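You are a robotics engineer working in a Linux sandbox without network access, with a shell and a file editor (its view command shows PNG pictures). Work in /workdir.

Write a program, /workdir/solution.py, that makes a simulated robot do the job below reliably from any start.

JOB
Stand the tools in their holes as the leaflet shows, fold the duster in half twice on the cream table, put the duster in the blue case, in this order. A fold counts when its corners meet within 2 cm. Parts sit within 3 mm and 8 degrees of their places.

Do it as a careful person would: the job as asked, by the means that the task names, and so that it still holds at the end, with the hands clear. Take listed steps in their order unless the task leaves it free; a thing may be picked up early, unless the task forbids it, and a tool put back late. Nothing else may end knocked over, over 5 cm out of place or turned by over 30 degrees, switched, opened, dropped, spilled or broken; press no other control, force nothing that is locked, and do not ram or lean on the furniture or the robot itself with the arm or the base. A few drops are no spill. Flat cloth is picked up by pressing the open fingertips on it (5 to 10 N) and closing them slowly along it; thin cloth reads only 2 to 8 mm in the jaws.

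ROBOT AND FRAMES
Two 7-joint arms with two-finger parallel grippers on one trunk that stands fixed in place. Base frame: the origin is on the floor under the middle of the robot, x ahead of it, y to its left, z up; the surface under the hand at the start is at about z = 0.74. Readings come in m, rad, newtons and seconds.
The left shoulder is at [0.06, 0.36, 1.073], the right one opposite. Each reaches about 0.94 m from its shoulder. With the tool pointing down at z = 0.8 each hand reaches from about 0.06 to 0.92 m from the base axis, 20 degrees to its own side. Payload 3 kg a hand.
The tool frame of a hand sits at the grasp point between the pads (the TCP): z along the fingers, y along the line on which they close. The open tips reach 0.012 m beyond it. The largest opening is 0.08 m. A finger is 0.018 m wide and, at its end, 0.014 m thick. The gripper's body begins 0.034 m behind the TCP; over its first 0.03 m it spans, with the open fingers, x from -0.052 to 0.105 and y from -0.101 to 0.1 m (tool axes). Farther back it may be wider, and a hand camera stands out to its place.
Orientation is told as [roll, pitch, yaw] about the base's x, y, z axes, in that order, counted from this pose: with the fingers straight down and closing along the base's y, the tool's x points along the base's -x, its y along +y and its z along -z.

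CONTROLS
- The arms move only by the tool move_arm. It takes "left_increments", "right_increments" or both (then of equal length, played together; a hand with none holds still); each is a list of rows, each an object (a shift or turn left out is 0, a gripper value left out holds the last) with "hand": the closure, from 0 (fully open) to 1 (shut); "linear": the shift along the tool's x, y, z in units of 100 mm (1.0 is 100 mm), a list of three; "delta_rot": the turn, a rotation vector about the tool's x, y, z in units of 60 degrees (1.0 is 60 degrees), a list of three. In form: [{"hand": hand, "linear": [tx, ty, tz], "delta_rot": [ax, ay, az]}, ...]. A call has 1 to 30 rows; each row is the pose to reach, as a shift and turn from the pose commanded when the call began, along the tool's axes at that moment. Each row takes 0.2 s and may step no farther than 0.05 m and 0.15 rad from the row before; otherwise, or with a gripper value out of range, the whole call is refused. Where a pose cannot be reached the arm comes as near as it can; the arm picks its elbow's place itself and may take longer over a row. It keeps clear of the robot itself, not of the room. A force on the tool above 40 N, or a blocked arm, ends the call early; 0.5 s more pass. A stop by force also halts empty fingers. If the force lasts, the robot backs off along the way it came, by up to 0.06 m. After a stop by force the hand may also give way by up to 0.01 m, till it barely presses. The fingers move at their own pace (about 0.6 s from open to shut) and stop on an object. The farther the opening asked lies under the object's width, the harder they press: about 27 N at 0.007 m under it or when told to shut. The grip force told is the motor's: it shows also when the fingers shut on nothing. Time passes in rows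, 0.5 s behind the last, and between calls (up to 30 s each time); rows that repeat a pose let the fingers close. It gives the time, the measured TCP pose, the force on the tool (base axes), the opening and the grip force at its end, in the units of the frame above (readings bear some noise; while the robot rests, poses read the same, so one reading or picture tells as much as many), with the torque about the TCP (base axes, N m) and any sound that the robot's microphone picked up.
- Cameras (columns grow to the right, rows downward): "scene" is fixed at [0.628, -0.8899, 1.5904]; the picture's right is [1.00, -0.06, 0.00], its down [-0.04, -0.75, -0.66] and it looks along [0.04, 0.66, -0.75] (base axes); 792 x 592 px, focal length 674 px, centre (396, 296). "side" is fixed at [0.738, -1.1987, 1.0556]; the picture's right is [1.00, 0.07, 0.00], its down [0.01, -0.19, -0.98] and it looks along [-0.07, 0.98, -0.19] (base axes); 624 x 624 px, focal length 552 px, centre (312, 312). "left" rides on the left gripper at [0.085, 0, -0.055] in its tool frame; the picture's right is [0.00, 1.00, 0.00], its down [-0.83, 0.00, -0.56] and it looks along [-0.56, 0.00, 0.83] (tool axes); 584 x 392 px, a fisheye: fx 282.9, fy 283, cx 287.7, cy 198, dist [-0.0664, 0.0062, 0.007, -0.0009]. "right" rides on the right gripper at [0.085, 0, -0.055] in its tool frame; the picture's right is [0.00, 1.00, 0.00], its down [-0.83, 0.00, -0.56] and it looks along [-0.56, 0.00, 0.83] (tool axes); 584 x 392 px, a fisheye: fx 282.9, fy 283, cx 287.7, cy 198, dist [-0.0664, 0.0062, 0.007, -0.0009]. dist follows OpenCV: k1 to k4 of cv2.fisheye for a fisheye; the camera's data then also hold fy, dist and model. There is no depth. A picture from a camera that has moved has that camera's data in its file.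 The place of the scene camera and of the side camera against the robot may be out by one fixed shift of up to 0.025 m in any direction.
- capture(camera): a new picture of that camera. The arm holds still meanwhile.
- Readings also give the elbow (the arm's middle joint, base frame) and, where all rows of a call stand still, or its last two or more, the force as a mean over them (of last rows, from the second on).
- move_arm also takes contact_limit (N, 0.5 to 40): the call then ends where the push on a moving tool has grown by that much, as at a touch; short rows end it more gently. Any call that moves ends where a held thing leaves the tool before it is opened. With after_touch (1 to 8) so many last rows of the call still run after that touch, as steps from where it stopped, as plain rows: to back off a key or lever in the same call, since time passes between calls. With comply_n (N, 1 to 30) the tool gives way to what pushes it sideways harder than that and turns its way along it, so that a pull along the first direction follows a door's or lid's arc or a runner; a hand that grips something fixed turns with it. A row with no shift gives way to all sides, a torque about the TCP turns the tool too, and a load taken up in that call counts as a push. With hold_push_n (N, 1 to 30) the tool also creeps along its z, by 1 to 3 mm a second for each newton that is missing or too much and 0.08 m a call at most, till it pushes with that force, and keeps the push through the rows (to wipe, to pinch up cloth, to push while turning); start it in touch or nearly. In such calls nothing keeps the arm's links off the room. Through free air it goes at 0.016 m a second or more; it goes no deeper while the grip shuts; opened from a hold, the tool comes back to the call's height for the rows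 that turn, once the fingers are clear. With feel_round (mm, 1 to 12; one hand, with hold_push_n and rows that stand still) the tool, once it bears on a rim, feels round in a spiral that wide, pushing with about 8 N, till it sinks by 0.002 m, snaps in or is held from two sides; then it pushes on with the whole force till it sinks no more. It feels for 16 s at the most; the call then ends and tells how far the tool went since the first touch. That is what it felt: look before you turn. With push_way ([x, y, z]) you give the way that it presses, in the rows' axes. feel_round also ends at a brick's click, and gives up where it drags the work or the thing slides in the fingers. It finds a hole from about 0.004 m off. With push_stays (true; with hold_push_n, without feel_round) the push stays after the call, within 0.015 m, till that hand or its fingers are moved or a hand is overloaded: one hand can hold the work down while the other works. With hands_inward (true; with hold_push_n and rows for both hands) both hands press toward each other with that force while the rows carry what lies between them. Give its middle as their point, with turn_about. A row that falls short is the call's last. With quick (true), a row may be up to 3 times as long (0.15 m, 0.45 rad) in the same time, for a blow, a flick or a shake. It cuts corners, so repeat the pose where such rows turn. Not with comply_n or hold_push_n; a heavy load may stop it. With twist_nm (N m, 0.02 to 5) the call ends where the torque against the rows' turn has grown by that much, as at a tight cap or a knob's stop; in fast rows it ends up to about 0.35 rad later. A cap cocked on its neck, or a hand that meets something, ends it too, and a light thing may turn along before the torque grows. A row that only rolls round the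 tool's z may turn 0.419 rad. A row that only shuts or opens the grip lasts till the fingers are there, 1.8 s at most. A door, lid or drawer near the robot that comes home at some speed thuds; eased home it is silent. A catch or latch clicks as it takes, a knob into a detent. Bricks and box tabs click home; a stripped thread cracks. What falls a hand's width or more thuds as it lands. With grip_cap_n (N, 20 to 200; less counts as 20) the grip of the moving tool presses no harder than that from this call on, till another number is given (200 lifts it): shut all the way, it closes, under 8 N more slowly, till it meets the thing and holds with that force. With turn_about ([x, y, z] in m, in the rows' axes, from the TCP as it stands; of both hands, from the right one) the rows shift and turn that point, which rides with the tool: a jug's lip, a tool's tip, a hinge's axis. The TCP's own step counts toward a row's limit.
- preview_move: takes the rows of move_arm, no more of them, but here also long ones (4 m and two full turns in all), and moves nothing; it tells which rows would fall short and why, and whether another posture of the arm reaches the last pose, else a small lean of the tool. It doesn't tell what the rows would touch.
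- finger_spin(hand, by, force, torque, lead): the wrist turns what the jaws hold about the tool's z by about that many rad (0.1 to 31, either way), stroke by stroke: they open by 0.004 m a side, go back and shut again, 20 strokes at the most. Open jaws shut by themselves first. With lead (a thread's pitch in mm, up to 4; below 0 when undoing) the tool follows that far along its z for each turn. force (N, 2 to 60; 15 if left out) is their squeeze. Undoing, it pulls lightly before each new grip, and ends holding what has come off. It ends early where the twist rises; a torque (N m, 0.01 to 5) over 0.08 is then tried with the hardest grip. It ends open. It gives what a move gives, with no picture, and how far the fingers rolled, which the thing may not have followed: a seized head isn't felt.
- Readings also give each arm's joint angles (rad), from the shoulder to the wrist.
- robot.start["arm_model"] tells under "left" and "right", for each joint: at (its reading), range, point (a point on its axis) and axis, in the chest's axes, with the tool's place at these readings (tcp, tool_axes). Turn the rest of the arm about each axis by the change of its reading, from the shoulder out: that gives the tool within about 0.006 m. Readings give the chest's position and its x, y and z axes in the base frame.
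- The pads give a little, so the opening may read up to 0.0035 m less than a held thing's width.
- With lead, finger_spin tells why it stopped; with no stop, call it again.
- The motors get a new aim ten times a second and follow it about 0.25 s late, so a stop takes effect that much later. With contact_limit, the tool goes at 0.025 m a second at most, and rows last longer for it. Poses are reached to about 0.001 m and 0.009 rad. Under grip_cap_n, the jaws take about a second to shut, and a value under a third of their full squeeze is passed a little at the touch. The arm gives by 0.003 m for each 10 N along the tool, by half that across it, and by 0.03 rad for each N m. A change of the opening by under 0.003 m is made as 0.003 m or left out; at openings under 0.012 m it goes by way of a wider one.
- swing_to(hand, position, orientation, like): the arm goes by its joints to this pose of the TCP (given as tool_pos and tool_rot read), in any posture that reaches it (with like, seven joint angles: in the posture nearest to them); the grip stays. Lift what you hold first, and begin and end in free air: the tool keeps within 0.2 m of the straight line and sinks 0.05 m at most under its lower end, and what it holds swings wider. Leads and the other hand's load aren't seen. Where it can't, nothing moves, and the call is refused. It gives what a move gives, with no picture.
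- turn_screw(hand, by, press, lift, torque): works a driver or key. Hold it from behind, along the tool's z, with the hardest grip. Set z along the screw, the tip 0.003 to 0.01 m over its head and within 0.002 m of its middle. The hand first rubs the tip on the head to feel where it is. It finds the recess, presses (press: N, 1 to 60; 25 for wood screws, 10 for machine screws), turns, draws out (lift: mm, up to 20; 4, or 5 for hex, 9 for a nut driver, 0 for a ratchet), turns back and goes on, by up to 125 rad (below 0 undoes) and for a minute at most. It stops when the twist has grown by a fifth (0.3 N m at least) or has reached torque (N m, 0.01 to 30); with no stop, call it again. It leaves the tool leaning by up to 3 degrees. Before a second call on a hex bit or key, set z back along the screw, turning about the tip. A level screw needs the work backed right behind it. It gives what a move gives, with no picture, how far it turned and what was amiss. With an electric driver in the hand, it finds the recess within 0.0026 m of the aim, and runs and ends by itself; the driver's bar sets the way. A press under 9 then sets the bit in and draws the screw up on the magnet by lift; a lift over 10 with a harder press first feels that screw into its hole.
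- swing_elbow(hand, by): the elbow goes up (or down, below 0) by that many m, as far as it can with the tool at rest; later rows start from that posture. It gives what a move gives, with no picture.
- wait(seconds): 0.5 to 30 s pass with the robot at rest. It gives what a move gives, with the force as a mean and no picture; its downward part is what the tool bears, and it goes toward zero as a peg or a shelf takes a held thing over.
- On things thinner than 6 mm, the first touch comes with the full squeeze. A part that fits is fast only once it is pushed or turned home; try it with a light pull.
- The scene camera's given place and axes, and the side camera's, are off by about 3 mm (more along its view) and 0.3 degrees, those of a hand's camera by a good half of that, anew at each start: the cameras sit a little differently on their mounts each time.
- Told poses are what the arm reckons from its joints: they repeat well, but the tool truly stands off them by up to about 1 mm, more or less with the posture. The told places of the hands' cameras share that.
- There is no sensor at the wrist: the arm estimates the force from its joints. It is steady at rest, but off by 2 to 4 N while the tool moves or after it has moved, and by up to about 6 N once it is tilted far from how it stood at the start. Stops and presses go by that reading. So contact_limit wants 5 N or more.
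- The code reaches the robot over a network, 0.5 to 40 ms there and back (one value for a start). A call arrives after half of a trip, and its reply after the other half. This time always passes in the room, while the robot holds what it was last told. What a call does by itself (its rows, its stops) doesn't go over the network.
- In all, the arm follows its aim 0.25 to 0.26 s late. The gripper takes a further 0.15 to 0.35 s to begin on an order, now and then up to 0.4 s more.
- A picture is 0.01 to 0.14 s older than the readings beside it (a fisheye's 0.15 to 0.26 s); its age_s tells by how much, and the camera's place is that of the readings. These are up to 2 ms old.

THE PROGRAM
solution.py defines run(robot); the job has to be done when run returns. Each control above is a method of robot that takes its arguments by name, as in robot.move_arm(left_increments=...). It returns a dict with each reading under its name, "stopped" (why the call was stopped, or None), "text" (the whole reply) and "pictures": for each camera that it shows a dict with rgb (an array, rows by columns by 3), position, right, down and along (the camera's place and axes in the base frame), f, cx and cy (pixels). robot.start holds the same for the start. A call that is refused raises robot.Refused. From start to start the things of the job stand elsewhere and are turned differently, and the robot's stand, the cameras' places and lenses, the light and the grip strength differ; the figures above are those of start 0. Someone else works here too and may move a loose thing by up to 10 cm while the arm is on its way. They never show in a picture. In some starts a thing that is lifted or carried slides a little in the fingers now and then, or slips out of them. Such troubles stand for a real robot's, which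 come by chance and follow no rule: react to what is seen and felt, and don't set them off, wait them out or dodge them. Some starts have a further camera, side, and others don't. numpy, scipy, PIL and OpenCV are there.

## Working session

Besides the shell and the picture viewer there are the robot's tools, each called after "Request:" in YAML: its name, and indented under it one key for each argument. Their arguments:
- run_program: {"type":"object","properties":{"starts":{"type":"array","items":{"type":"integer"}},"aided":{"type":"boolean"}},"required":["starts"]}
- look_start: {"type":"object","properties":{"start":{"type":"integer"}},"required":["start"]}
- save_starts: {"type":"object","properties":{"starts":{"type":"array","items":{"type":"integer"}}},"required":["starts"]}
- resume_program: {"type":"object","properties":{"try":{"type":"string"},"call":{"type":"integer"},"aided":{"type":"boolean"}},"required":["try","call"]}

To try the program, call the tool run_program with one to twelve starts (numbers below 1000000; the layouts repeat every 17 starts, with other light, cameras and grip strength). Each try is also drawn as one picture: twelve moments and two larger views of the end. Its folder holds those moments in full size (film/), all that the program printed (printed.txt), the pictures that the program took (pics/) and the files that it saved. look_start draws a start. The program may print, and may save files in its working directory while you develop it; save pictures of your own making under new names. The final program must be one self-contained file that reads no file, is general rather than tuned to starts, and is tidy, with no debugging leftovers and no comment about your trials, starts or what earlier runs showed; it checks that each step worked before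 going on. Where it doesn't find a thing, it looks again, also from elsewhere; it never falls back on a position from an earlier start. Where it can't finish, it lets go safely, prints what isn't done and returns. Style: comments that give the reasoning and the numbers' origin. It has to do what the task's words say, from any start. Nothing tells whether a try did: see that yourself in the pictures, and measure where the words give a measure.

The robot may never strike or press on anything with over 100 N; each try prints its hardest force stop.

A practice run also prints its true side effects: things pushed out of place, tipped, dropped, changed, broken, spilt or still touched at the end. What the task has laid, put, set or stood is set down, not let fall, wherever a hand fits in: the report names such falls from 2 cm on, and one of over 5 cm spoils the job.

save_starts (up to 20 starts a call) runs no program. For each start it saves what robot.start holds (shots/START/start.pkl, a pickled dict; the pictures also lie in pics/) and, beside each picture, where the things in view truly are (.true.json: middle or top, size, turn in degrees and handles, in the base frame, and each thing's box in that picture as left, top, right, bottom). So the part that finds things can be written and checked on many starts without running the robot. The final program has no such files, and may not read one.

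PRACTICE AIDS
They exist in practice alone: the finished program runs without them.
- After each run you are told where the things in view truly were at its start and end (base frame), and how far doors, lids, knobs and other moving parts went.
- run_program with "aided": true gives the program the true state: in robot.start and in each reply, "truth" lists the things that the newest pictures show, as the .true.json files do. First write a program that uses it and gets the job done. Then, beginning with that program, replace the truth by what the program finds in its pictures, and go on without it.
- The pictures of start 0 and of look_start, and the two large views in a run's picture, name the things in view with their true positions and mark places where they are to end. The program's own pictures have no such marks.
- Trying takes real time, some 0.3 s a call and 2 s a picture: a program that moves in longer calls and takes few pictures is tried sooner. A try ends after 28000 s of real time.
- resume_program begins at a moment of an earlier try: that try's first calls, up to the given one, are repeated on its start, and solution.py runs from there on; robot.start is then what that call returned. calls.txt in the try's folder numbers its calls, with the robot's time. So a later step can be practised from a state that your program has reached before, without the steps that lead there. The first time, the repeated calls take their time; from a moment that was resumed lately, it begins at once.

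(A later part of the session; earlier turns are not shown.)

```bash
cd /workdir; cat src/70_duster.py
```

```text
# ----------------------------------------------------------------------------
# Steps 2 and 3: the duster. Places are (u, v) in the table's frame, and so are yaws.
# ----------------------------------------------------------------------------

SIDE = 0.293                    # the duster's edge, measured in pictures of it lying flat
CLOTH_Z = TABLE_Z + 0.002       # the top of one layer
BITE = 0.012                    # a corner is pinched this far from its edges
EDGE_OPENING, GATHER = 0.044, 0.03      # a pinch across a hem: so much cloth buckles up in the jaws
OVERHANG = 0.018                # so much of the folded duster stands out stiffly over the table's end
SCOOP_GAP = 0.003               # between the table's end and a fingertip that rises beside it
CELL = 0.002
V = {}  #DEV
CASE_ASIDE = (0.455, 0.15)      # where the case waits, between the folding place and the shirt


def across(direction):
    return np.array([-direction[1], direction[0]])


def lean_apart(spacing):
    """The wrists need 0.26 m between them, and stand 0.3 m behind the TCPs."""
    return float(np.degrees(max(0.26 - spacing, 0) / 0.6)) * 1.8


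class Outline:
    """The duster as one picture shows it, laid on a grid of the table."""

    def __init__(self, view, table, z=CLOTH_Z, up_to_v=WALL_V):
        places = table.grid((-0.1, 0.72), (-0.1, up_to_v), CELL, z)
        self.cells = table.uv(places)
        yellow = ndimage.binary_opening(view.read(view.colour('yellow'), places) > 0.5, iterations=2)
        # Seen at a slant, its sheen pales it to the hue of wood; there is none of that in the folding place.
        u, v = np.moveaxis(self.cells, -1, 0)
        blueness, wooden = view.read(view.features[1], places), view.read(view.features[0], places) > 0.32
        mask = ndimage.binary_propagation(largest_patch(yellow), mask=(
            (blueness < -0.33) & (view.read(view.clear, places) > 0.5) & (u > 0) & (u < 0.33) & (v > 0) & (v < 0.27)))
        self.mask = ndimage.binary_fill_holes(ndimage.binary_dilation(mask, iterations=3, mask=(blueness < -0.4) & ~wooden))
        self.points = self.cells[self.mask]
        self.area = len(self.points) * CELL ** 2
        if self.area < 0.004:       # the oiler shows as less than half of this, the tightest heap as more
            raise Setback('the duster is not in the picture')
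        border = max(cv2.findContours(self.mask.astype(np.uint8), cv2.RETR_LIST, cv2.CHAIN_APPROX_NONE)[0], key=len)
        self.border = border[:, 0, 1], border[:, 0, 0]
        self.rim = self.cells[self.border]

    def tip(self, direction):
        reach = self.points @ unit(direction)
        return self.points[reach > reach.max() - CELL].mean(0)

    def inward(self, tip):
        """The line that halves the cloth's angle at a tip."""
        near = self.points[np.linalg.norm(self.points - tip, axis=1) < 0.035]
        return unit(near.mean(0) - tip)

    def depth(self):
        """For each point of the duster, its distance from the rim."""
        return ndimage.distance_transform_edt(self.mask)[self.mask] * CELL

    def bluntness(self):
        """For each point of the rim, the cloth's share of its surroundings: 0.25 at a square corner."""
        disc = cv2.getStructuringElement(cv2.MORPH_ELLIPSE, (31, 31)).astype(np.float32)
        return cv2.filter2D(self.mask.astype(np.float32), -1, disc / disc.sum())[self.border]

    def corner(self, tip):
        """Where the hems meet at that tip; None unless it lies flat and square."""
        distance = np.linalg.norm(self.rim - tip, axis=1)
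        near = self.rim[(distance > 0.012) & (distance < 0.06)]
        side = (near - tip) @ across(self.inward(tip)) > 0
        if min(side.sum(), (~side).sum()) < 12:
            return None
        hems = near[side], near[~side]
        normals = np.array([np.linalg.svd(hem - hem.mean(0))[2][1] for hem in hems])
        if abs(normals[0] @ normals[1]) > 0.35:     # 20 degrees off square
            return None
        meet = np.linalg.solve(normals, [n @ hem.mean(0) for n, hem in zip(normals, hems)])
        # Blur rounds a flat corner off by up to 6 mm. The rim's cells lie half a cell inside.
        return meet - 0.7 * CELL * self.inward(tip) if span(meet, tip) < 0.011 else None

    def edges(self, sideways=False):
        """Pairs of rim points to lift the duster by, the best first. After a draw the front tip is a
        true corner, and the straight rim that runs from it a hem. The rim at the back, where the
        hands were, would only give the same lay again."""
        blunt = self.bluntness()
        sharpest = np.flatnonzero((blunt == ndimage.minimum_filter1d(blunt, 15, mode='wrap')) & (blunt < 0.38))
        picks = np.union1d(sharpest, np.arange(0, len(self.rim), 7))
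        front = self.rim[:, 1].min()
        bonus = np.isin(picks, sharpest) * np.interp(self.rim[picks, 1] - front, (0.02, 0.12), (0.07, 0.02))
        pairs = []
        for i, j in itertools.permutations(range(len(picks)), 2):
            a, b = self.rim[picks[i]], self.rim[picks[j]]
            # Nearer than 0.185 m the wrists would meet, or 0.22 m with one hand behind
            # the other; aslant the other way the arms would cross.
            slant = azimuth(b - a)
            if np.interp(slant, (-80, -50), (0.22, 0.185)) < span(a, b) < SIDE + 0.02 and -100 < slant < 45:
                beside = (self.rim - a) @ across(unit(b - a))
                side = 1 if beside.max() < -beside.min() else -1
                outward = side * across(unit(b - a))
                worth = (0.5 * span(a, b) + bonus[i] + bonus[j] - 2 * min((side * beside).max(), 0.04)
                         - 0.15 * max(outward[1], 0) - 0.03 * outward[1] - 0.001 * max(slant - 15, 0)
                         + 0.3 * sideways * (abs(outward[0]) > 0.9))
                pairs.append((worth, a, b, outward))
        return [pair[1:] for pair in sorted(pairs, key=lambda pair: -pair[0])]

    def rim_at(self, place, outward):
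        """The duster's outermost point in the lane that a finger sweeps through the place."""
        offsets = self.points - place
        lane = offsets[(abs(offsets @ across(outward)) < 0.005) & (abs(offsets @ outward) < 0.06)]
        return place + outward * (lane @ outward).max() if len(lane) else place

    def front_corner(self, way):
        """Of the duster lying square with the table: its front corner towards +u (way 1) or -u (-1)."""
        near = self.points[np.linalg.norm(self.points - self.tip((way, -1)), axis=1) < 0.04]
        return np.array([way * np.percentile(way * near[:, 0], 97), np.percentile(near[:, 1], 3)]) + (way * CELL / 2, -CELL / 2)

    def front_hem(self):
        """Its two front corners, if a whole hem lies flat between them; else None."""
        near, far = (self.corner(self.tip((way, -1))) for way in (-1, 1))
        return (near, far) if near is not None and far is not None and abs(span(near, far) - SIDE) < 0.014 else None

    def measures(self, along_u, along_v):
        """Whether it is a rectangle of that size. Two layers that are 0.02 m out of
        step are 0.01 m wider than they should be, and their thickness adds 0.005 m.
        What droops over the table's end may make it look 0.015 m shorter."""
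        sides = self.box()[1]
        over = sides - (along_u, along_v)
        return bool(self.area > 0.88 * sides.prod() and np.all(over > (-0.02, -0.008)) and over.max() < 0.02)

    def box(self):
        """Middle, sides (along u, along v) and yaw of the smallest rectangle round the duster."""
        middle, sides, angle = cv2.minAreaRect(self.rim.astype(np.float32))
        return np.array(middle), np.array(sides if abs(wrap(angle, 0, 180)) < 45 else sides[::-1]) + CELL, wrap(angle, 0, 90)


class CornerView:
    """A close view of a folded corner, laid on a fine grid at height z. The corner lies near the
    frame's origin and points the way (+-1, +-1); both of the grid's axes run inwards."""
    STEP = 0.0005

    def __init__(self, view, frame, way, z):
        self.view, self.frame, self.way, self.z = view, frame, np.array(way), z
        self.ticks = np.arange(-0.05, 0.066, self.STEP)
        self.inward = np.meshgrid(self.ticks, self.ticks, indexing='ij')
        places = frame.point(-way[0] * self.inward[0], -way[1] * self.inward[1], z)
        self.shade = view.read(np.log(view.rgb.sum(-1) + 12), places)
        self.blueness = ndimage.gaussian_filter(view.read(view.features[1], places), 1)
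        self.cloth = largest_patch(self.blueness < -0.35)

    def hems(self):
        """Where a sharp line of any direction shows. A flat hem changes ln(brightness) by 0.008 or more
        a cell, over a centimetre or more; the weave and the grain do so only in short specks."""
        rises = [ndimage.gaussian_filter(self.shade, 1.3, order=order) for order in ((1, 0), (0, 1))]
        rises = [rise - ndimage.median_filter(rise, size=size) for rise, size in zip(rises, ((15, 1), (1, 15)))]
        sharp, along = 0, np.arange(-8, 8.1, 0.5)
        for c, s, _ in (heading(angle) for angle in range(0, 180, 10)):
            line = np.zeros((19, 19), np.float32)
            np.add.at(line, (np.round(9 - along * s).astype(int), np.round(9 + along * c).astype(int)), 1 / len(along))
            sharp = np.maximum(sharp, abs(cv2.filter2D(c * rises[0] + s * rises[1], -1, line)))
        noise = np.median(sharp[self.cloth & (np.minimum(*self.inward) > 0.02)])
        patches = ndimage.label(sharp > max(0.008, 2.5 * noise), np.ones((3, 3)))[0]
        lengths = [np.hypot(a.stop - a.start, b.stop - b.start) for a, b in ndimage.find_objects(patches)]
        return np.array([0, *lengths])[patches] > 0.01 / self.STEP

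    def corners(self):
        """As seen from straight above: the outermost reach of all layers, the top layer's corner, and
        any steps in the rim. The top layer begins where no hem lies farther in, however it curls; a
        step is the corner of a lower layer that is short or tucked under."""
        near = self.cloth & (np.maximum(*self.inward) < 0.035) & (np.minimum(*self.inward) > -0.015)
        if near.sum() < 400 or not self.cloth[-20:, -20:].all():
            raise Setback('the folded corner is not in the picture')
        outer = np.array([np.percentile(side[near], 0.5) for side in self.inward])
        a, b = self.inward[0] - outer[0], self.inward[1] - outer[1]
        busy = (self.hems() | ~self.cloth) & (np.maximum(a, b) < 0.045) & (a + b < 0.06)
        quiet = ~np.logical_or.accumulate(np.logical_or.accumulate(busy[::-1, ::-1], 0), 1)[::-1, ::-1]
        tops = np.maximum(np.c_[a[quiet], b[quiet]] - 0.002, 0)     # a hem's line is 4 mm wide
        found = [outer, outer + tops[np.linalg.norm(tops, axis=1).argmin()]]
        for axis, cloth in enumerate((self.cloth, self.cloth.T)):
            rim = np.where(cloth.any(0), self.ticks[cloth.argmax(0)], self.ticks[-1])
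            lane = np.flatnonzero(abs(self.ticks - outer[1 - axis] - 0.0255) < 0.0195)
            lane = lane[lane < len(rim) - 8]
            jump = np.array([np.median(rim[k - 8:k - 2]) - np.median(rim[k + 3:k + 9]) for k in lane])
            steps = lane[jump > np.median(jump) + 0.0018]       # the weave frays the rim by under 1 mm
            found += [np.roll([rim[k + 6], self.ticks[k] - 0.002], axis) for k in steps[-1:]]
        return [self.frame.point(*(-self.way * corner)) for corner in found]

    def top_z(self, corner):
        """As seen at a flat angle along the first axis: how high the layers stand at that corner.
        The higher they do, the farther out they seem to reach. A raised tip shows as a thin
        spike whose colour is blurred with what is behind it, so half the yellow has to do."""
        a, b = -self.way * self.frame.uv(corner)
        camera = -self.way[0] * self.frame.uv(self.view.position)[0]
        lane = largest_patch(self.blueness < -0.18) & (abs(self.inward[1] - b) < 0.008)
        if not lane.any():
            raise Setback('the folded corner is not in the picture')
        reach = np.percentile(self.inward[0][lane], 0.05)
        return self.z + (self.view.position[2] - self.z) * (a - reach) / (camera - reach)


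class DusterStep:
    def __init__(self, bench):
        self.bench, self.table = bench, bench.table
        self.left, self.right = bench.left, bench.right
        self.home = Case(*bench.case.centre[:2], bench.case.yaw)
        self.tried = []     # places where the hand came up empty
        self.last_area = 0  # of the duster before the last round of spreading

    # -- looking and taking hold

    def axes(self, yaw, lean=0.0, roll=0.0):
        return pose(self.table.yaw + yaw, lean, roll)

    def yaw_of(self, arm):
        return wrap(split(arm.R)[1] - self.table.yaw)

    def look(self, u, v, z=1.08, height=CLOTH_Z):
        view = self.bench.look(self.table.point(u, v - 0.04, z), self.table.yaw + 90)
        if z > 1.05:
            self.right.unwind()
        outline = Outline(view, self.table, height)
        self.dev('look area %.2f' % (outline.area / SIDE ** 2))  #DEV
        return outline

    def find(self, u, v):
        """Looks where the duster should be, then all over the table, and again from over its middle."""
        for place in ((u, v), (0.15, 0.2), (0.45, 0.2), (0.15, 0.45)):
            try:
                outline = self.look(*place, 1.12)
            except Setback:
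                continue
            middle = outline.points.mean(0)
            return outline if span(middle, place) < 0.12 else self.look(*np.clip(middle, 0.05, (0.55, 0.4)), 1.12)
        raise Setback('the duster was not found')

    def dev(self, *a):  #DEV
        T = TRUTH.get('duster'); C = T and np.c_[self.table.uv(T['own_corners']), np.array(T['own_corners'])[:, 2] - TABLE_Z]  #DEV
        log('[%.0f p%d]' % (self.right.time, dev_note.n), *a, T and np.round(C * 1000).astype(int).tolist(), 'w %.4f %.4f' % (self.left.width, self.right.width), 'elb %.2f %.2f' % (self.left.elbow[2], self.right.elbow[2]))  #DEV

    def off_walls(self, places):
        """By how much places are too near the case for the open fingers (0.045 m), or the table's edges."""
        case = self.bench.case
        xy = abs(Table(case.centre, case.yaw).uv(self.table.point(*places.T))) - CASE_HALF
        return np.maximum(0.05 - abs(xy.max(1)), 0) + np.maximum(0.03 - places.min(1), 0)

    def bare(self, places):
        """Whether fingertips may be set down there: on the table, and clear of the block and the case."""
        u, v = np.transpose(places)
        return (u > 0.003) & (v > 0.003) & (v < 0.285) & (u < self.table.uv(self.bench.case.centre)[0] - CASE_HALF[0] - 0.015)

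    def untried(self, places):
        return np.all([np.linalg.norm(places - place, axis=1) > 0.025 for place in self.tried + [(9, 9)]], axis=0)

    def plan_touch(self, arm, place, yaws, opening, lean=0):
        """The hand's pose with its open fingertips on the table at the place, for the best of the
        yaws; it leans more than asked only to reach. None if there is no room or reach."""
< truncated lines 256-455 >
...e table's front edge and draw
        it onto the top: the edge smooths out the lower corners, which would land tucked under."""
        if not self.take_edge(outline):
            return self.pull_out(outline)
        spacing, u = span(self.left.p, self.right.p) - 0.004, 0.165
        self.carry(spacing, (u, 0.15, 0.93, 0), (u, 0.09, 1.06, 0))
        # Where the robot stands close to the table, its own shoulder may cut this part short.
        self.carry(spacing, (u, 0.04, 1.06, -40), (u, -0.04, 1.05, -50), (u, -0.04, 0.92, -50), step=0.03,
                   must_arrive=False)
        self.carry(spacing, (u, 0.04, 0.88, -35), (u, 0.13, 0.83, 0), (u, 0.29, 0.78, 5), step=0.022)
        self.let_go(self.left, self.right)
        self.step_aside(self.left)
        self.tried = []

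    # -- folding

    def take_middle(self, outline):
        """If the duster lies flat, both hands pinch the middles of its side hems, with both
        fingertips on the cloth. At a smaller opening than this they slide without raising a fold."""
        hem, opening = outline.front_hem(), 0.05
        if hem is None or outline.area < 0.85 * SIDE ** 2:
            return False
        along = unit(hem[1] - hem[0])
        back, plans = across(along), []
        for arm, corner, way in zip((self.left, self.right), hem, (1, -1)):
            middle = corner + SIDE / 2 * back
            rim = outline.rim_at(middle, -way * along)
            place = rim + way * BITE * along
            touch = self.plan_touch(arm, place, [azimuth(way * along)], opening)
            if not (touch and span(rim, middle) < 0.015 and self.bare([place - 0.05 * back, place + 0.05 * back]).all()):
                return False
            plans.append((arm, touch, way * along))
        self.step_aside(self.right)
        for arm, touch, inward in plans:
            self.pinch(arm, outline, touch, inward, opening, firm=0.002)
        return True

    def fold_once(self):
        """Hanging from its middle line the duster folds itself, and no corner needs to be handled.
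        It is drawn onto the table as a strip along u that stands out over the table's end."""
        spacing = span(self.left.p, self.right.p) + 0.003    # a slack crease would sag into a bow
        u = SIDE / 2 - OVERHANG
        self.carry(spacing, (u, 0.16, 0.85, 0), (u, 0.09, 0.93, 0), step=0.025)
        self.carry(spacing, (u, 0.04, 0.93, -40), (u, -0.04, 0.92, -50), (u, -0.04, 0.84, -50), step=0.03,
                   must_arrive=False)
        self.carry(spacing, (u, 0.04, 0.82, -35), (u, 0.13, 0.80, 0), (u, 0.205, 0.785, 0), step=0.02)
        self.carry(spacing, (u, 0.22, 0.768, 0), step=0.01)
        self.let_go(self.left, self.right)
        self.step_aside(self.left)

    def tips_at(self, u, v, z, roll, opening=None, rows=1, yaw=90):
        """A goal for the right hand's fingertips; they close in the plane of the second fold."""
        R = self.axes(yaw, 0, roll * np.sign(yaw))
        return to(self.table.point(u, v, z) - TIP * R[:, 2], R, opening, rows)

    def scoop(self, outline, v, yaw):
        """Takes all layers where they stand out over the table's end; a pinch from above would get
        only the upper one. The lower finger rises beside the table and lifts them, then stays there
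        while the upper one comes down: closing from both sides would push the layers out of step."""
        arm = self.right
        outside = min(outline.rim_at(np.array([0.0, v]), np.array([-1.0, 0.0]))[0] - 0.014, -0.032)

        def lower_tip(u, z, roll, opening, rows=1):
            half = opening / 2 * heading(-roll)
            return self.tips_at(u + half[0], v, z + half[1], roll, opening, rows, yaw)

        arm.rise()
        arm.unwind()
        self.bench.travel(arm, *lower_tip(outside, 0.78, -35, MAX_OPENING)[:3])
        # The flatter the better, but where the robot stands close to the table its own base is in the way.
        for roll in (-65, -58, -50, -42, -35):
            goal = lower_tip(outside, 0.712, roll, MAX_OPENING)
            if arm.attempt(goal, step=0.02) and np.linalg.norm(arm.p - goal[0]) < 0.004:
                break
        arm.go(lower_tip(-SCOOP_GAP, 0.712, roll, MAX_OPENING, rows=3), lower_tip(-SCOOP_GAP, 0.745, roll, MAX_OPENING, rows=4),
               *(lower_tip(-SCOOP_GAP, 0.745, roll, w) for w in np.arange(0.072, 0.012, -0.008)),
               lower_tip(-SCOOP_GAP, 0.745, roll, 0.016, rows=2), lower_tip(-SCOOP_GAP, 0.745, roll, 0.0, rows=3), to())
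        self.bench.view(arm); self.dev('scoop', '%.3f %.3f' % (v, outside), roll, arm.force)  #DEV
        self.check_held(arm)

    def fold_again(self, outline):
        """Lays the end that stands out on the far one. The new crease is to stand out in its turn,
        so the strip is first pulled that far. The hand stays low and rolls forward early, so that
        the corners beside it droop the way they are to lie. Returns where the lower corners lay."""
        arm, tips = self.right, self.tips_at
        u, v = outline.front_corner(-1)
        # The end may droop, so the far one also has a say in how much of it the fingers will get.
        bite = (SIDE + 0.003 - outline.front_corner(1)[0] - u) / 2 - SCOOP_GAP
        grip = 0.058        # nearer to the corners, the other wing would flop over
        v += grip
        if not 0.006 < bite < 0.03:
            raise Setback('the strip does not stand out as it should')
        self.scoop(outline, v, 90)
        arm.go(tips(-0.012, v, 0.775, -25), step=0.015)
        pull = -0.156 + bite
        for _ in range(3):
            arm.go(tips(pull, v, 0.80, 15), tips(-0.04, v, 0.81, 15), tips(0.015, v, 0.825, 15), step=0.015)
            end, side = Outline(self.bench.view(arm), self.table, CLOTH_Z + 0.002).front_corner(1)
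            self.dev('far end', '%.3f %.3f %.3f %.3f' % (end, side, pull, bite))  #DEV
            too_far = end - (SIDE / 2 - OVERHANG + 0.004)
            if too_far > 0.03:
                raise Setback('the lower layer has stayed behind')
            if too_far < 0.004:
                break
            pull -= too_far
        self.check_held(arm)
        u, v = end - bite - 0.005, side + grip - 0.002      # by so much the upper half creeps as it is laid down
        arm.go(tips(u - 0.045, v, 0.805, 35), tips(u + 0.002, v, 0.78, 35), tips(u, v, 0.76, 28, rows=5),
               tips(u, v, 0.76, 25, 0.024, rows=4), tips(u + 0.024, v, 0.758, 22, rows=4),
               tips(u + 0.028, v, 0.775, 15), step=0.01)
        self.bench.view(arm); result(self, 'landed')  #DEV
        # A light stroke towards the corners, just over the four layers, lays them down.
        arm.attempt(tips(end - 0.07, side + 0.022, 0.78, 0, 0.0), tips(end - 0.06, side + 0.017, 0.751, 0),
                    tips(end + 0.015, side + 0.01, 0.75, 0), step=0.008)
        arm.go(to(arm.p + 0.03 * UP, rows=2), to(at(arm.p, 0.87), opening=MAX_OPENING), step=0.025)
        return self.table.point(end, side)

    # -- checking the corners

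    def corner_view(self, frame, way, z, slant):
        """A CornerView from as low as the hand has room. The camera stands straight over
        the corner, or inwards along u by slant times its height and looks outwards."""
        arm, bench = self.right, self.bench
        views = ((90 - 90 * way[0], 10),) if slant else ((90, -18), (45, -18), (0, -18))
        for height, (yaw, lean) in itertools.product(np.arange(0.83 if slant else 0.88, 0.95, 0.02), views):
            R, camera = self.axes(yaw, lean), frame.point(-way[0] * slant * (height - z), 0, height)
            p = camera - R @ HAND_CAMERA
            if arm.yaw_free(split(R)[1], p) and hand_clearance(p, R, MAX_OPENING, bench.case.standing()) > 0.012:
                break
        return CornerView(bench.look(camera, self.table.yaw + yaw, lean), frame, way, z)

    def check_corners(self, outline, way, ground, layers, limits, hidden=()):
        """Checks how far apart the corners are that point that way, seen from above, and how high the
        top one stands; returns them. hidden are corners as seen before they were covered."""
        z = ground + 0.0025 * layers
        frame = Table(self.table.point(*outline.tip(way)), self.table.yaw + outline.box()[2])
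        corners = self.corner_view(frame, way, z, 0).corners()
        apart = max(span(a, b) for a, b in itertools.combinations([*corners, *hidden], 2))
        n = dev_note.n; hh = 0  #DEV
        height = 0.0        # over the table's end the layers droop
        if self.table.uv(corners[0])[0] > 0 and apart < limits[0]:
            height = self.corner_view(frame, way, z, 1.8).top_z(np.mean(corners[:2], 0)) - ground
        result(self, 'close%s' % ('S' if z < 0.748 else 'T' if z < 0.753 else 'C'), None, 'first p%d est %s hid %s gap %.0f h %.0f' % (n, np.round(1000 * self.table.uv(corners)).astype(int).tolist(), len(hidden) and np.round(1000 * self.table.uv(hidden)).astype(int).tolist(), 1000 * apart, 1000 * height))  #DEV
        # The highest corner and the lowest are seldom the farthest apart as well, hence the 0.6.
        self.expect(apart < limits[0] and np.hypot(height, 0.6 * apart) < limits[1], 'the corners do not meet')
        return corners

    # -- putting it into the case

    def put_away(self, outline):
        """Takes all four layers at the middle of the crease and tows the duster, lying flat, round and
        over the case's wall; lifted by one point it would collapse."""
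        arm, table, case = self.right, self.table, self.bench.case
        v = np.median(outline.points[outline.points[:, 0] < 0.03, 1])
        self.scoop(outline, v, -90)
        arm.go(self.tips_at(-0.01, v, 0.77, -30, yaw=-90), step=0.01)
        # The duster turns about a point 0.09 m behind the grip, which is steered onto the case's middle line.
        inside = Table(case.point(0, INSIDE_Y), case.yaw)
        pivot, course, goals = inside.uv(arm.p + 0.09 * table.U), 180 + wrap(table.yaw - case.yaw), []
        while pivot[0] + 0.09 < 0.05 or course > 45:
            steer = np.clip(azimuth((0.08, -pivot[1])) - course, -7, 7)
            course += steer
            pivot += heading(course)[:2] * (0.004 if abs(steer) == 7 or pivot[0] > -0.05 else 0.008)
            x, y = pivot + 0.09 * heading(course)[:2]
            z = np.interp(x, (-0.2, -0.13, -0.03, 0.052), (0.775, 0.805, 0.805, 0.768))
            goals.append(to(inside.point(x, y, z), pose(case.yaw + course + 90, 0, 15)))
        arm.go(*goals)
        self.check_held(arm)
        arm.attempt(to(opening=0.024, rows=4), to(arm.p + 0.01 * inside.U + 0.015 * UP, rows=2),
                    to(at(arm.p + 0.01 * inside.U, TRAVEL_Z), opening=MAX_OPENING))

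    # -- the two steps as a whole

    def recover(self):
        """After a setback: what is still held is laid down on the table, and both hands are cleared."""
        arms = self.right, self.left
        holder = next((arm for arm in arms if self.holds(arm) and arm.p[2] > TABLE_Z + 0.03), None)
        for arm in arms:
            if arm is not holder:
                arm.attempt(to(opening=MAX_OPENING, rows=4))
        for arm in arms:
            try:
                if arm is holder:
                    self.step_aside(arm.other)
                    self.lay_out(arm)
                self.step_aside(arm)
            except Setback:
                log('SETBACK2', sys.exception())  #DEV
                # Over the table the duster may be let go anywhere; before it, the hand first comes back.
                u, v = self.table.uv(arm.p)
                arm.attempt(to(self.table.point(max(u, 0.1), max(v, 0.1), arm.p[2] + 0.02)))
                arm.attempt(to(opening=MAX_OPENING, rows=4))
                arm.rise()

    def expect(self, condition, complaint):
        if not condition:
            raise Setback(complaint)

    def fold_and_store(self, leeway):
        """From the duster held flat by both hands to the duster in the case. Corners may be 0.02 m apart.
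        The pictures may miss 5 mm of that, and each stage may add a mm or two."""
        self.fold_once()
        mark(self.bench, 'fold1', self.home)  #DEV
        outline = self.look(0.13, 0.16, 1.02)
        result(self, 'fold1', outline)  #DEV
        self.expect(outline.measures(SIDE, SIDE / 2), 'the first fold is not a plain strip')
        far = self.check_corners(outline, (1, -1), TABLE_Z, 2, leeway + (0.0115, 0.017))
        self.check_corners(outline, (-1, -1), TABLE_Z, 2, leeway + (0.0125, 0.017))
        moved = self.fold_again(outline) - far[0]
        mark(self.bench, 'fold2', self.home)  #DEV
        outline = self.look(0.07, 0.16, 0.98, TABLE_Z + 0.008)
        result(self, 'fold2', outline)  #DEV
        self.expect(outline.measures(SIDE / 2, SIDE / 2), 'the second fold is not a plain square')
        self.check_corners(outline, (1, -1), TABLE_Z, 4, leeway + (0.0135, 0.019), far + moved)
        self.put_away(outline)
        mark(self.bench, 'case', self.home)  #DEV
        middle = self.table.uv(self.bench.case.point(0, INSIDE_Y))
        outline = self.look(*middle, 1.0, FLOOR_Z + 0.008)
        result(self, 'case', outline)  #DEV
        self.expect(outline.measures(SIDE / 2, SIDE / 2) and span(outline.box()[0], middle) < 0.03, 'the duster does not lie square in the case')
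        self.check_corners(outline, (-1, 1), FLOOR_Z, 4, leeway + (0.0145, 0.019))
        if self.right.time < V.get('again', 0): raise Setback('AGAIN')  #DEV

    def run(self):
        """A fold that is not good is shaken out and made anew: spreading works from any lay."""
        folds = searches = 0
        for _ in range(150):
            if self.right.time > V.get('until', 9999): break  #DEV
            try:
                log('ROUND %.0f' % self.right.time)  #DEV
                searches += 1
                outline, searches = self.find(0.17, 0.19), 0
                if self.take_middle(outline):
                    folds += 1
                    # The reserve in the limits is given up fold by fold. Creases that stay in
                    # the cloth may raise a corner each time; in the end that has to do.
                    return self.fold_and_store(np.clip([0.0002 * (folds - 1), 0.0005 * (folds - 14)], 0, (0.002, 0.01)))
                self.spread(outline)
            except Setback:
                log('SETBACK', sys.exception())  #DEV
                if searches == 3:
                    raise
                self.recover()
        raise Setback('no fold came out with its corners together')

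    def return_case(self):
        """The case goes back to where it stood, and the duster is to lie in it as before."""
        bench = self.bench
        if not bench.measure_case(bench.case):
            bench.find_case()
        slide_case(bench, self.home)
        self.look(*self.table.uv(bench.case.point(0, INSIDE_Y)), 1.0, FLOOR_Z + 0.008); result(self, 'home')  #DEV
```

```bash
cd /workdir; sed -n 254,460p src/70_duster.py
```

```text
        """The hand's pose with its open fingertips on the table at the place, for the best of the
        yaws; it leans more than asked only to reach. None if there is no room or reach."""
        bench, best = self.bench, (-np.inf, None)
        for (rank, yaw), more in itertools.product(enumerate(yaws), (0, 10, -10, 20, -20, 30)):
            R = self.axes(yaw, lean + more)
            p = self.table.point(*place) - TIP * R[:, 2]
            if arm.yaw_free(split(R)[1], p) and arm.reaches(p, R) and arm.reaches(p + 0.05 * UP, R):
                room = min(hand_clearance(p, R, opening, bench.case.standing()), bench.room(p, R), 0.015)
                worth = 1e4 * room - 5 * rank - abs(more)
                if room > 0.003 and worth > best[0] and abs(lean + more) <= 30:
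                    best = worth, (p, R)
        return best[1]

    def hover(self, arm, touch, opening):
        if touch is None:
            raise Setback(f'the {arm.side} hand cannot get at the duster')
        p, R = touch
        self.bench.travel(arm, at(p, TABLE_Z + 0.06), R, opening)
        arm.raise_elbow()
        arm.go(to(at(p, TABLE_Z + 0.04), R, rows=2))    # the fingertips are still over the rim's height

    def holds(self, arm):
        return 0.0008 < arm.width < 0.016       # a pinch of one layer reads 0.002, a handful up to 0.012

    def check_held(self, *arms):
        for arm in arms:
            if not self.holds(arm):
                raise Setback(f'the {arm.side} hand does not hold the duster')

    def grab(self, outline):
        """A handful from the middle of a heap. At the back the fingers close along
        the wooden block's length, so that they cannot take that as well."""
        arm, places = self.right, outline.points
        place = places[(outline.depth() - 2 * self.off_walls(places) + self.untried(places)).argmax()]
        self.tried.append(place)
        yaws = (90, 75, 105, 270) if place[1] > 0.26 else (90, 60, 120, 30, 150, 0, 180)
        self.hover(arm, self.plan_touch(arm, place, yaws, 0.064), 0.064)
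        arm.attempt(to(at(arm.p, TABLE_Z + 0.018), rows=5), contact_limit=6)
        arm.attempt(to(opening=0.0), to(), to())
        self.dev('grab', place, arm.p[2])  #DEV
        self.check_held(arm)

    def pinch(self, arm, outline, touch, inward, opening, firm=0.0013):
        """Sets the open fingertips down and closes them slowly. On cloth they press with 7 N, as the
        task says. Astride a corner they slide on the bare table, where they judder from 4 N on.
        If the cloth was only pushed along, they try again a little farther in."""
        self.hover(arm, touch, opening)
        p, R = touch
        for _ in range(3):
            for limit in (6, 9):    # the force reading may jump by 6 N as the arm sets off
                arm.attempt(to(at(p, TABLE_Z + 0.005), R, rows=12), contact_limit=limit)
                if arm.p[2] < TABLE_Z + 0.03:
                    break
            z0 = arm.p[2]  #DEV
            fingertips = [self.table.uv(p + way * (opening / 2 + 0.006) * R[:, 1]) for way in (-1, 1)]
            on_cloth = any(np.linalg.norm(outline.points - tip, axis=1).min() < 0.005 for tip in fingertips)
            for force in (7 if on_cloth else 2, 2, 1):
                closing = [to(opening=w) for w in np.arange(arm.width - 0.004, 0.011, -0.004)]
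                if arm.attempt(to(), *closing, to(opening=0.0, rows=3),
                               hold_push_n=force, push_way=(arm.R.T @ -UP).tolist()):
                    break
            self.dev('pinch', arm.side, self.table.uv(p + TIP * R[:, 2]), 'yaw %.0f' % self.yaw_of(arm), 'touch %.4f' % z0, on_cloth, force)  #DEV
            if arm.width > firm:
                break
            p = p + 0.005 * heading(self.table.yaw + azimuth(inward)) * (firm < 0.0015)
            opening = min(opening + 0.008 * (firm > 0.0015), MAX_OPENING)
            arm.attempt(to(arm.p + 0.003 * UP, opening=0.015, rows=3))
            arm.go(to(arm.p + 0.022 * UP, rows=2), to(at(p, arm.p[2] + 0.022), R, opening, rows=3))
        # Left pressing, it would trip the other arm's force stop.
        if not arm.attempt(to(arm.p + 0.003 * UP)):
            arm.attempt(to(arm.p + 0.003 * UP))
        self.check_held(arm)

    def let_go(self, *arms):
        together({arm: [to(opening=max(0.04, arm.width), rows=4), to(arm.p + 0.03 * UP, rows=2),
                        to(at(arm.p, max(arm.p[2] + 0.04, TRAVEL_Z - 0.03)), opening=MAX_OPENING)] for arm in arms})

    def move(self, arm, *stations, step=0.045):
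        """One hand through stations (u, v, z, yaw), leaning as its reach asks for."""
        goals = [to(self.table.point(u, v, z), self.axes(yaw)) for u, v, z, yaw in stations]
        arm.go(*(to(p, arm.leant(p, R)) for p, R, _ in arm.plan(goals, step)), step=step + 0.001)

    def caught(self, arm):
        """Whether the duster hangs on an open finger; from this height the table does not show behind the pads."""
        arm.rise(0.88)
        view = self.bench.view(arm)
        pad = np.array([(0, arm.width / 2 + y, z) for y in np.linspace(-0.015, 0.01, 6) for z in np.linspace(-0.025, 0, 6)])
        return any(np.mean(view.read(view.features[1], arm.p + side * pad @ arm.R.T) < -0.56) > 0.1
                   for side in ((1, 1, 1), (1, -1, 1)))

    def step_aside(self, arm):
        """Out of the other arm's way and its pictures. A hem may stay hooked behind a finger's
        pad; it is tipped off over the table, or it would be carried beyond the edge."""
        u, v, z, yaw = (0.5, -0.03, 1.0, 110) if arm is self.right else (-0.17, 0.42, 1.1, -30)
        p = self.table.point(u, v, z)
        if span(arm.p, p) > 0.03 and self.caught(arm):
            self.dev('CAUGHT', arm.side)  #DEV
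            over, R = self.table.point(np.clip(self.table.uv(arm.p)[0], 0.1, 0.25), 0.17, 0.97), arm.R
            arm.attempt(to(at(arm.p, 0.97), opening=MAX_OPENING), to(over))
            for roll in (45, -45, 0):
                arm.attempt(to(over, R @ turn((1, 0, 0), roll)), to(rows=3))
            self.expect(not self.caught(arm), f'the duster stays on the {arm.side} hand')
        self.bench.travel(arm, p, arm.leant(p, self.axes(yaw)))
        arm.unwind()

    def carry(self, spacing, *stations, step=0.045, must_arrive=True):
        """Both hands, spacing apart along u and cameras outside, through stations (u of their middle,
        v, z, roll). Before the table only the left one rolls: its palm would meet the right shoulder."""
        goals, lean = {self.left: [], self.right: []}, max(lean_apart(spacing), 5)
        for u, v, z, roll in stations:
            goals[self.left].append(to(self.table.point(u - spacing / 2, v, z), self.axes(0, lean + 5, roll)))
            goals[self.right].append(to(self.table.point(u + spacing / 2, v, z), self.axes(180, lean - 5, -max(roll, 0))))
        arrived = together(goals, step)
        log('Q', stations[-1], self.left.joints.round(1), self.right.joints.round(1), 'w %.4f %.4f' % (self.left.width, self.right.width))  #DEV
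        self.check_held(self.left, self.right)
        if must_arrive and not arrived:
            raise Setback('the hands did not get where they should')

    # -- making room

    def make_room(self):
        """The heap goes to the back, and the case to where the heap lay, with its strip at the back."""
        arm = self.right
        for _ in range(6):
            outline = self.find(0.36, 0.2)
            if np.mean((outline.points[:, 0] > 0.29) & (outline.points[:, 1] < 0.36)) < 0.03 \
                    and np.mean(outline.points[:, 1] < 0.3) < 0.03:
                return slide_case(self.bench, Case(*self.table.point(*CASE_ASIDE)[:2], self.table.yaw))
            try:
                self.grab(outline)
                self.move(arm, (*self.table.uv(arm.p), 1.17, 70), (0.11, 0.49, 1.15, 80))
                arm.wait(1)
                self.move(arm, (0.11, 0.49, 0.95, 80), (0.13, 0.46, 0.79, 80), step=0.025)
            except Setback:
                log('SETBACK', sys.exception())  #DEV
                pass    # the next picture shows where it has come to lie
            self.let_go(arm)
        raise Setback('the duster could not be moved out of the way')

    # -- spreading

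    def pull_out(self, outline):
        """One hand lets a heap hang and draws it out along u, long enough for two hands. It takes
        the top layer at the sharpest tip that has bare table round it, else a handful."""
        arm, rim = self.right, outline.rim
        worth = (np.linalg.norm(rim - outline.points.mean(0), axis=1) - outline.bluntness()
                 - 10 * self.off_walls(rim) - (rim[:, 1] > 0.26) - ~self.untried(rim))
        tip = rim[worth.argmax()]
        inward = outline.inward(tip)
        place = tip + (GATHER - EDGE_OPENING / 2) * inward
        touch = self.plan_touch(arm, place, azimuth(inward) + np.array([90, 270, 70, 250, 110, 290]), EDGE_OPENING)
        if touch and worth.max() > -0.4:
            self.tried.append(tip)
            self.pinch(arm, outline, touch, inward, EDGE_OPENING)
        else:
            self.grab(outline)
        self.lay_out(arm)

    def lay_out(self, arm):
        yaw, start, end = (90, 0.12, 0.30) if arm is self.right else (0, 0.2, 0.04)
        self.move(arm, (*self.table.uv(arm.p), max(arm.p[2], 1.1), self.yaw_of(arm)), (start, 0.15, 1.15, yaw))
        self.check_held(arm)
        self.move(arm, (start, 0.15, 0.93, yaw), (end, 0.15, 0.79, yaw), step=0.035)
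        self.let_go(arm)
        self.tried = []

    def take_edge(self, outline):
        """Both hands pinch the best edge near its ends, across it, with one fingertip on the cloth:
        this takes only the top layer. False if no edge will do."""
        # A flap along one side stays in the jaws round after round; lifted by a side edge, it falls open.
        stuck = 0.65 * SIDE ** 2 < outline.area < min(self.last_area + 0.05 * SIDE ** 2, 0.9 * SIDE ** 2)
        stuck = stuck and not outline.front_hem()
        self.last_area = 0 if stuck else outline.area
        opening = EDGE_OPENING
        for a, b, outward in outline.edges(stuck):
            corners = outline.corner(a), outline.corner(b)
            whole = all(c is not None for c in corners) and abs(span(*corners) - SIDE) < 0.014
            a, b = corners if whole else (a, b)
            along, bite = unit(b - a), BITE if whole else BITE + 0.004      # a heap's tips are round
            places = np.array([outline.rim_at(place, outward) + (opening / 2 - GATHER) * outward
                               for place in (a + bite * along, b - bite * along)])
            fingertips = np.vstack([places + reach * outward for reach in (-opening / 2 - 0.01, opening / 2 - 0.005)])
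            if not (self.bare(fingertips).all() and self.untried(places).all()):
                continue
            touches = [self.plan_touch(arm, place, [azimuth(way * along)], opening, lean_apart(span(*places)))
                       for arm, place, way in zip((self.left, self.right), places, (1, -1))]
            if all(touches):
                break
        else:
            return False
        log('edge', a, b, whole, '%.3f' % span(a, b), 'stuck' * stuck)  #DEV
        self.step_aside(self.right)
        for arm, place, touch in zip((self.left, self.right), places, touches):
            try:
                self.pinch(arm, outline, touch, -outward, opening)
            except Setback:
                self.tried.append(place)
                raise
        return True

    def spread(self, outline):
        """One round of spreading. Both hands hang the duster before the table's front edge and draw
        it onto the top: the edge smooths out the lower corners, which would land tucked under."""
        if not self.take_edge(outline):
            return self.pull_out(outline)
        spacing, u = span(self.left.p, self.right.p) - 0.004, 0.165
        self.carry(spacing, (u, 0.15, 0.93, 0), (u, 0.09, 1.06, 0))
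```

```bash
cd /workdir; cat src/90_main.py; cat build.sh; cat gt.py; cat dv.py; cat ed.py; cat hz.py; cat pz.py; ls runs | tail -30
```

```text
# ----------------------------------------------------------------------------
# The job
# ----------------------------------------------------------------------------

def insist(action, bench, tries=3):
    """Repeats an action that begins by looking, with the hands cleared in between."""
    for left in reversed(range(tries)):
        try:
            return action()
        except Setback:
            log('INSIST', sys.exception())  #DEV
            if not left:
                raise
            clear_hands(bench)


def clear_hands(bench):
    """Both hands open and rise. The steps lay down what they hold before they give up."""
    for arm in (bench.right, bench.left):
        try:
            if arm.width < 0.015:
                arm.attempt(to(opening=0.024, rows=4))
            arm.rise()
            arm.attempt(to(opening=MAX_OPENING))
        except Setback as setback:
            print(f'The {arm.side} hand may not be clear: {setback}.')


def run(robot):
    bench = Bench(robot)
    to_do = ['stand the tools in their holes', 'fold the duster twice and put it in the case',
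             'slide the case back to its place']
    try:
        insist(bench.get_bearings, bench)
        ToolStep(bench).run()
        to_do.pop(0)
        duster = DusterStep(bench)
        mark(bench, 'tools', duster.home)  #DEV
        insist(duster.make_room, bench)
        mark(bench, 'room', duster.home)  #DEV
        duster.run()
        to_do.pop(0)
        insist(duster.return_case, bench)
        print('The tools stand in their holes, and the duster lies folded in the case.')
    except Setback as setback:
        print(f'Stopped: {setback}. Not done: {"; ".join(to_do)}.')
    clear_hands(bench)
#!/bin/bash
# build.sh [dev main]  -> solution.py (with #DEV lines); build.sh final -> without them
cd /workdir
if [ "$1" = final ]; then cat src/*.py | grep -v '#DEV$' | cat -s | python -c "
import sys,re
s=sys.stdin.read()
s=re.sub(r'\n+(\n(?:def|class) |\n# -{20,}\n# )',r'\n\n\1',s)
print(s.strip())" > solution.py
elif [ -n "$1" ]; then cat src/*.py dev/state.py $1 > solution.py
else cat src/*.py dev/state.py dev/lib.py > solution.py; fi
python -c "import ast;ast.parse(open('solution.py').read())"
"""gt.py RUNS: gates against the truth"""
import sys,re,glob,ast,numpy as np
rows=[]
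for r in sys.argv[1:]:
  for f in sorted(glob.glob(f'runs/{r}_*/log.txt')):
    for l in open(f):
        m=re.match(r'RESULT close(\w) p(\d+) t (\d+) (\[\[.*?\]\]) .*first p(\d+) est (\[\[.*?\]\]) hid (.*) gap (\d+) h (-?\d+) (.*)',l)
        if not m: continue
        k,C,est,gap,h=m[1],np.array(ast.literal_eval(m[4])),np.array(ast.literal_eval(m[6])),int(m[8]),int(m[9])
        if k=='S':
            C=C[np.argsort(np.linalg.norm(C[:,:2]-est[0],axis=1))[:2]]
            if est[0][0]<50:k='N'
        d=np.linalg.norm(C[:,None]-C,axis=2).max();xy=np.linalg.norm(C[:,None,:2]-C[:,:2],axis=2).max()
        z=C[:,2].max()-(6 if k=='C' else 0)*0
        rows.append((k,f.split('/')[1][4:].replace('start',''),int(m[5]),gap,h,round(xy),int(z),round(d),int(C[:,2].min())))
for k in 'SNTC':
    print('==',k,'start pic: gap h | xy ztop 3D')
    print('; '.join(f'{s} {p}: {g} {h} | {xy} {z} {d}' for kk,s,p,g,h,xy,z,d,z0 in sorted(rows,key=lambda r:r[3]) if kk==k))
"""offline access to the sources"""
import os,glob,pickle,sys,numpy as np,cv2
os.chdir('/workdir');_src=''.join(open(f).read() for f in sorted(glob.glob('src/*.py'))).replace("open('log.txt', 'w')","sys.stdout")
exec(compile(_src,'SRC','exec'));open('/tmp/SRC.py','w').write(_src)
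from mont import mont
def load(f): return pickle.load(open(f,'rb'))
S22=(17,18,19,20,21,22,24,25,29,31)
def pics(s,run='022'): return [load(f) for f in sorted(glob.glob(f'runs/{run}_start{s}/p[0-9]*.pkl'))]
NAMES=('oiler','drill chuck','brass arbor','chip brush','marking crayon','tommy bar')
def sub(f,a,b):
    f='/workdir/'+f;s=open(f).read();assert s.count(a)==1,(f,a,s.count(a));open(f,'w').write(s.replace(a,b))
def between(f,a,b,new):
    """replace from the start of a up to (not including) b; b None = end of file"""
    f='/workdir/'+f;s=open(f).read();assert s.count(a)==1,(f,a,s.count(a));i=s.index(a);j=len(s) if b is None else s.index(b,i+1);open(f,'w').write(s[:i]+new+s[j:])
"""hz.py: slanted corner views with the truth, cached"""
from dv import *
import re,ast
def cases(runs):
  out=[]
  for r in runs:
    for f in sorted(glob.glob(f'runs/{r}_*/log.txt')):
      for l in open(f):
        if l.startswith('STATE'): S=eval(l.split(' ',2)[2])
        m=re.search(r'box \[.*?\] \[.*?\] (-?\d+) fill',l)
        if m: yaw=int(m[1])
        m=re.match(r'RESULT close(\w) p(\d+) t (\d+) (\[\[.*?\]\]) .*first p(\d+) est (\[\[.*?\]\]) hid (.*) gap (\d+) h (-?\d+) (.*)',l)
        if not m or m[2]==m[5]: continue
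        k,C,est=m[1],np.array(ast.literal_eval(m[4])),np.array(ast.literal_eval(m[6]))/1000
        if k=='S': C=C[np.argsort(np.linalg.norm(C[:,:2]-est[0]*1000,axis=1))[:2]]
        tb=Table(S['table'][:2],S['table'][2]);pic=load(f[:-7]+'p%03d.pkl'%int(m[2]))[0]
        out.append(dict(k=k,name=f.split('/')[1][9:]+':'+m[2],C=C,est=tb.point(*est.T),frame=Table(tb.point(*est[0]),tb.yaw+yaw),way=(-1,1) if k=='C' else (1,-1),
            ground=FLOOR_Z if k=='C' else TABLE_Z,layers=2 if k=='S' else 4,view=View(pic,0.08,np.array(S['mount']),np.array(S['tint']['right'],np.float32)),h=int(m[9]),gap=int(m[8])))
  return out
"""pz.py RUN:n,n,... ...: raw hand pictures with the true corners -> v/a.png"""
from dv import *
ims=[];lab=[]
for a in sys.argv[1:]:
    run,ns=a.split(':');run=glob.glob(f'runs/{run}*')[0]
    for n in ns.split(','):
        pic,T,p,R=load(f'{run}/p{int(n):03d}.pkl');v=View(pic,0.08);im=pic['rgb'][...,::-1].copy()
        for j,c in enumerate(T.get('duster',{}).get('own_corners',[])): cv2.circle(im,tuple(int(x) for x in v.pixel(c)),1,[(0,0,255),(255,0,0),(0,160,0),(255,0,255)][j],-1)
        ims.append(im[:330]);lab.append(f'{run[5:]} {n}')
mont(ims,3,1,'v/a.png',lab)
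076_start163
076_start164
076_start165
076_start166
077_start167
077_start168
077_start169
077_start170
077_start171
077_start172
077_start173
077_start174
077_start175
077_start176
077_start178
077_start183
078_start169
079_start169
080_start184
080_start185
080_start186
080_start187
080_start188
080_start189
080_start190
080_start191
080_start192
080_start193
080_start194
080_start195
```

```bash
cd /workdir; grep -h "RESULT close" runs/076_start156/log.txt | cut -c1-330 | head -20; grep -h "STATE" runs/076_start156/log.txt | head -2 | cut -c1-600; cat dev/lib.py | head -80; cat dev/state.py
```

```text
RESULT closeS p44 t 642 [[-18, 92, -8], [-14, 91, -2], [271, 95, 1], [281, 93, 7]]  est [-1. -3.] False apart 3 h 4 pairs [ 7. 12.]
RESULT closeS p45 t 647 [[-18, 92, -8], [-14, 91, -2], [271, 95, 1], [281, 93, 7]]  est [ 2. -3.] pairs [ 7. 12.]
RESULT closeS p63 t 1123 [[-16, 93, -3], [-19, 98, 13], [281, 92, 1], [275, 92, 4]]  est [ 4. -3.] False apart 5 h 9 pairs [ 7. 17.]
RESULT closeS p64 t 1127 [[-16, 93, -3], [-19, 98, 13], [281, 92, 1], [275, 92, 4]]  est [-2. -1.] pairs [ 7. 17.]
RESULT closeT p70 t 1168 [[126, 85, 1], [120, 83, 3], [126, 91, 6], [116, 93, 23]]  est [ 1. -1.] [-1.  1.] apart 2 h 13 max 26 xy 13
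RESULT closeC p74 t 1223 [[376, 171, 5], [379, 173, 6], [376, 167, 8], [383, 164, 27]]  est [-4. 13.] False apart 14 h 15 max 24 xy 10
RESULT closeS p82 t 1450 [[-12, 92, 4], [-8, 92, 12], [281, 110, 6], [286, 102, 8]]  est [-1. -2.] False apart 2 h 7 pairs [9. 9.]
RESULT closeS p83 t 1454 [[-12, 92, 4], [-8, 92, 12], [281, 110, 6], [286, 102, 8]]  est [-4. -1.] pairs [9. 9.]
RESULT closeS p98 t 1942 [[-17, 93, 2], [-18, 92, 7], [281, 93, 2], [268, 99, 19]]  est [16. -5.] False apart 16 h 26 pairs [ 5. 22.]
RESULT closeS p103 t 2077 [[-12, 92, -4], [-19, 94, 4], [278, 87, 1], [282, 119, 4]]  est [ 4. -0.] False apart 4 h 10 pairs [10. 32.]
RESULT closeS p104 t 2081 [[-12, 92, -4], [-19, 94, 4], [278, 87, 1], [282, 119, 4]]  est [-0. -1.] pairs [10. 32.]
RESULT closeT p110 t 2123 [[136, 103, 1], [128, 76, 1], [135, 84, 11], [126, 82, 18]]  est [ 9. -5.] [10. -2.] apart 11 h 21 max 29 xy 28
RESULT closeS p124 t 2657 [[-10, 97, -11], [-19, 92, 2], [278, 91, 5], [273, 89, 6]]  est [-0. -1.] False apart 1 h 4 pairs [ 5. 17.]
RESULT closeS p125 t 2661 [[-10, 97, -11], [-19, 92, 2], [278, 91, 5], [273, 89, 6]]  est [ 0. -3.] pairs [ 5. 17.]
RESULT closeT p131 t 2703 [[119, 83, 2], [123, 84, 3], [114, 82, 3], [112, 94, 24]]  est [  6. -18.] [ -1. -18.] apart 19 h 15 max 26 xy 15
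RESULT closeS p152 t 3524 [[-5, 99, -9], [-13, 90, 8], [281, 96, 4], [278, 91, 5]]  est [ 1. -0.] False apart 1 h 7 pairs [ 5. 21.]
RESULT closeS p153 t 3528 [[-5, 99, -9], [-13, 90, 8], [281, 96, 4], [278, 91, 5]]  est [-0.  1.] pairs [ 5. 21.]
RESULT closeT p159 t 3570 [[130, 83, 2], [127, 79, 3], [133, 83, 11], [124, 90, 22]]  est [ 2. -2.] [ 1. -1.] apart 3 h 13 max 22 xy 12
RESULT closeC p163 t 3627 [[366, 159, 6], [369, 163, 7], [366, 160, 14], [376, 154, 27]]  est [-8.  9.] False apart 12 h 23 max 24 xy 12
RESULT closeS p172 t 3914 [[-19, 95, -5], [3, 112, 20], [276, 93, 1], [281, 91, 4]]  est [-2. -1.] False apart 2 h 4 pairs [ 6. 38.]
STATE tools {'time': 274.7, 'table': [0.1940907467190043, -0.20189498797605013, -44.697265746025714], 'leaflet': [0.7321077263573323, -0.09918484403476358, -50.79398676586094], 'case': [0.4533408185776433, -0.20855422985089983, 31.262618248949295], 'home': [0.4533408185776433, -0.20855422985089983, 31.262618248949295], 'mount': [0.00304, 0.00199, 0.00091, -0.00074, -0.00046, -0.0001], 'tint': {'left': None, 'right': [0.0392146110534668, -0.1774287223815918]}}
STATE room {'time': 368.2, 'table': [0.1940907467190043, -0.20189498797605013, -44.697265746025714], 'leaflet': [0.7321077263573323, -0.09918484403476358, -50.79398676586094], 'case': [0.6073331804972874, -0.4268665771150436, -33.52920543290126], 'home': [0.4533408185776433, -0.20855422985089983, 31.262618248949295], 'mount': [0.00304, 0.00199, 0.00091, -0.00074, -0.00046, -0.0001], 'tint': {'left': None, 'right': [0.0392146110534668, -0.1774287223815918]}}
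def corners(D):
    C=np.array(TRUTH['duster']['own_corners']);return np.c_[D.table.uv(C),C[:,2]-TABLE_Z]
def result(D,tag,o=None,more=''):
    box=''
    if o is not None: m,s,a=o.box();box='box %s %s %.0f fill %.2f'%(np.round(m*1000),np.round(s*1000),a,o.area/s.prod())
    if 'duster' not in TRUTH: return log('RESULT',tag,'p%d'%dev_note.n,'t %.0f'%D.right.time,box,more)
    C=corners(D)*1000;d=np.linalg.norm(C[:,None]-C,axis=2);k=np.lexsort((C[:,2],C[:,0]>C[:,0].mean())) if d.max()>150 else np.argsort(C[:,2])
    dd=np.sort(d[np.triu_indices(4,1)]).round();xy=np.linalg.norm(C[:,None,:2]-C[:,:2],axis=2).max()
    log('RESULT',tag,'p%d'%dev_note.n,'t %.0f'%D.right.time,np.round(C[k]).astype(int).tolist(),box,more,'pairs %s'%dd[:2] if d.max()>150 else 'max %.0f xy %.0f'%(dd[-1],xy))

STATE=None
def mark(b,tag,home=None):
    c=lambda x:x and [float(x.centre[0]),float(x.centre[1]),float(x.yaw)]
    t=lambda x:[float(x.corner[0]),float(x.corner[1]),float(x.yaw)]
    b.right.wait(0.5)
    log('STATE',tag,repr(dict(time=float(b.right.time),table=t(b.table),leaflet=b.leaflet and t(b.leaflet.frame),case=c(b.case),home=c(home),mount=b.mount['right'].round(5).tolist(),
        tint={'right':[float(x) for x in b.tint]})))
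def start(robot):
    b=Bench(robot)
    if STATE:
        S=min(STATE,key=lambda s:abs(s['time']-robot.start['time']));b.table=Table(S['table'][:2],S['table'][2]);b.leaflet=S['leaflet'] and Leaflet(S['leaflet'][:2],S['leaflet'][2]);b.case=Case(*S['case'])
        b.mount['right']=np.array(S['mount']);b.tint=np.array(S['tint']['right'],np.float32)
        D=DusterStep(b)
        if S['home']: D.home=Case(*S['home'])
        return b,D,S['tag']
    v=b.survey();b.find_case(v);b.calibrate();ToolStep(b).run();D=DusterStep(b);mark(b,'tools',D.home);return b,D,'tools'
```

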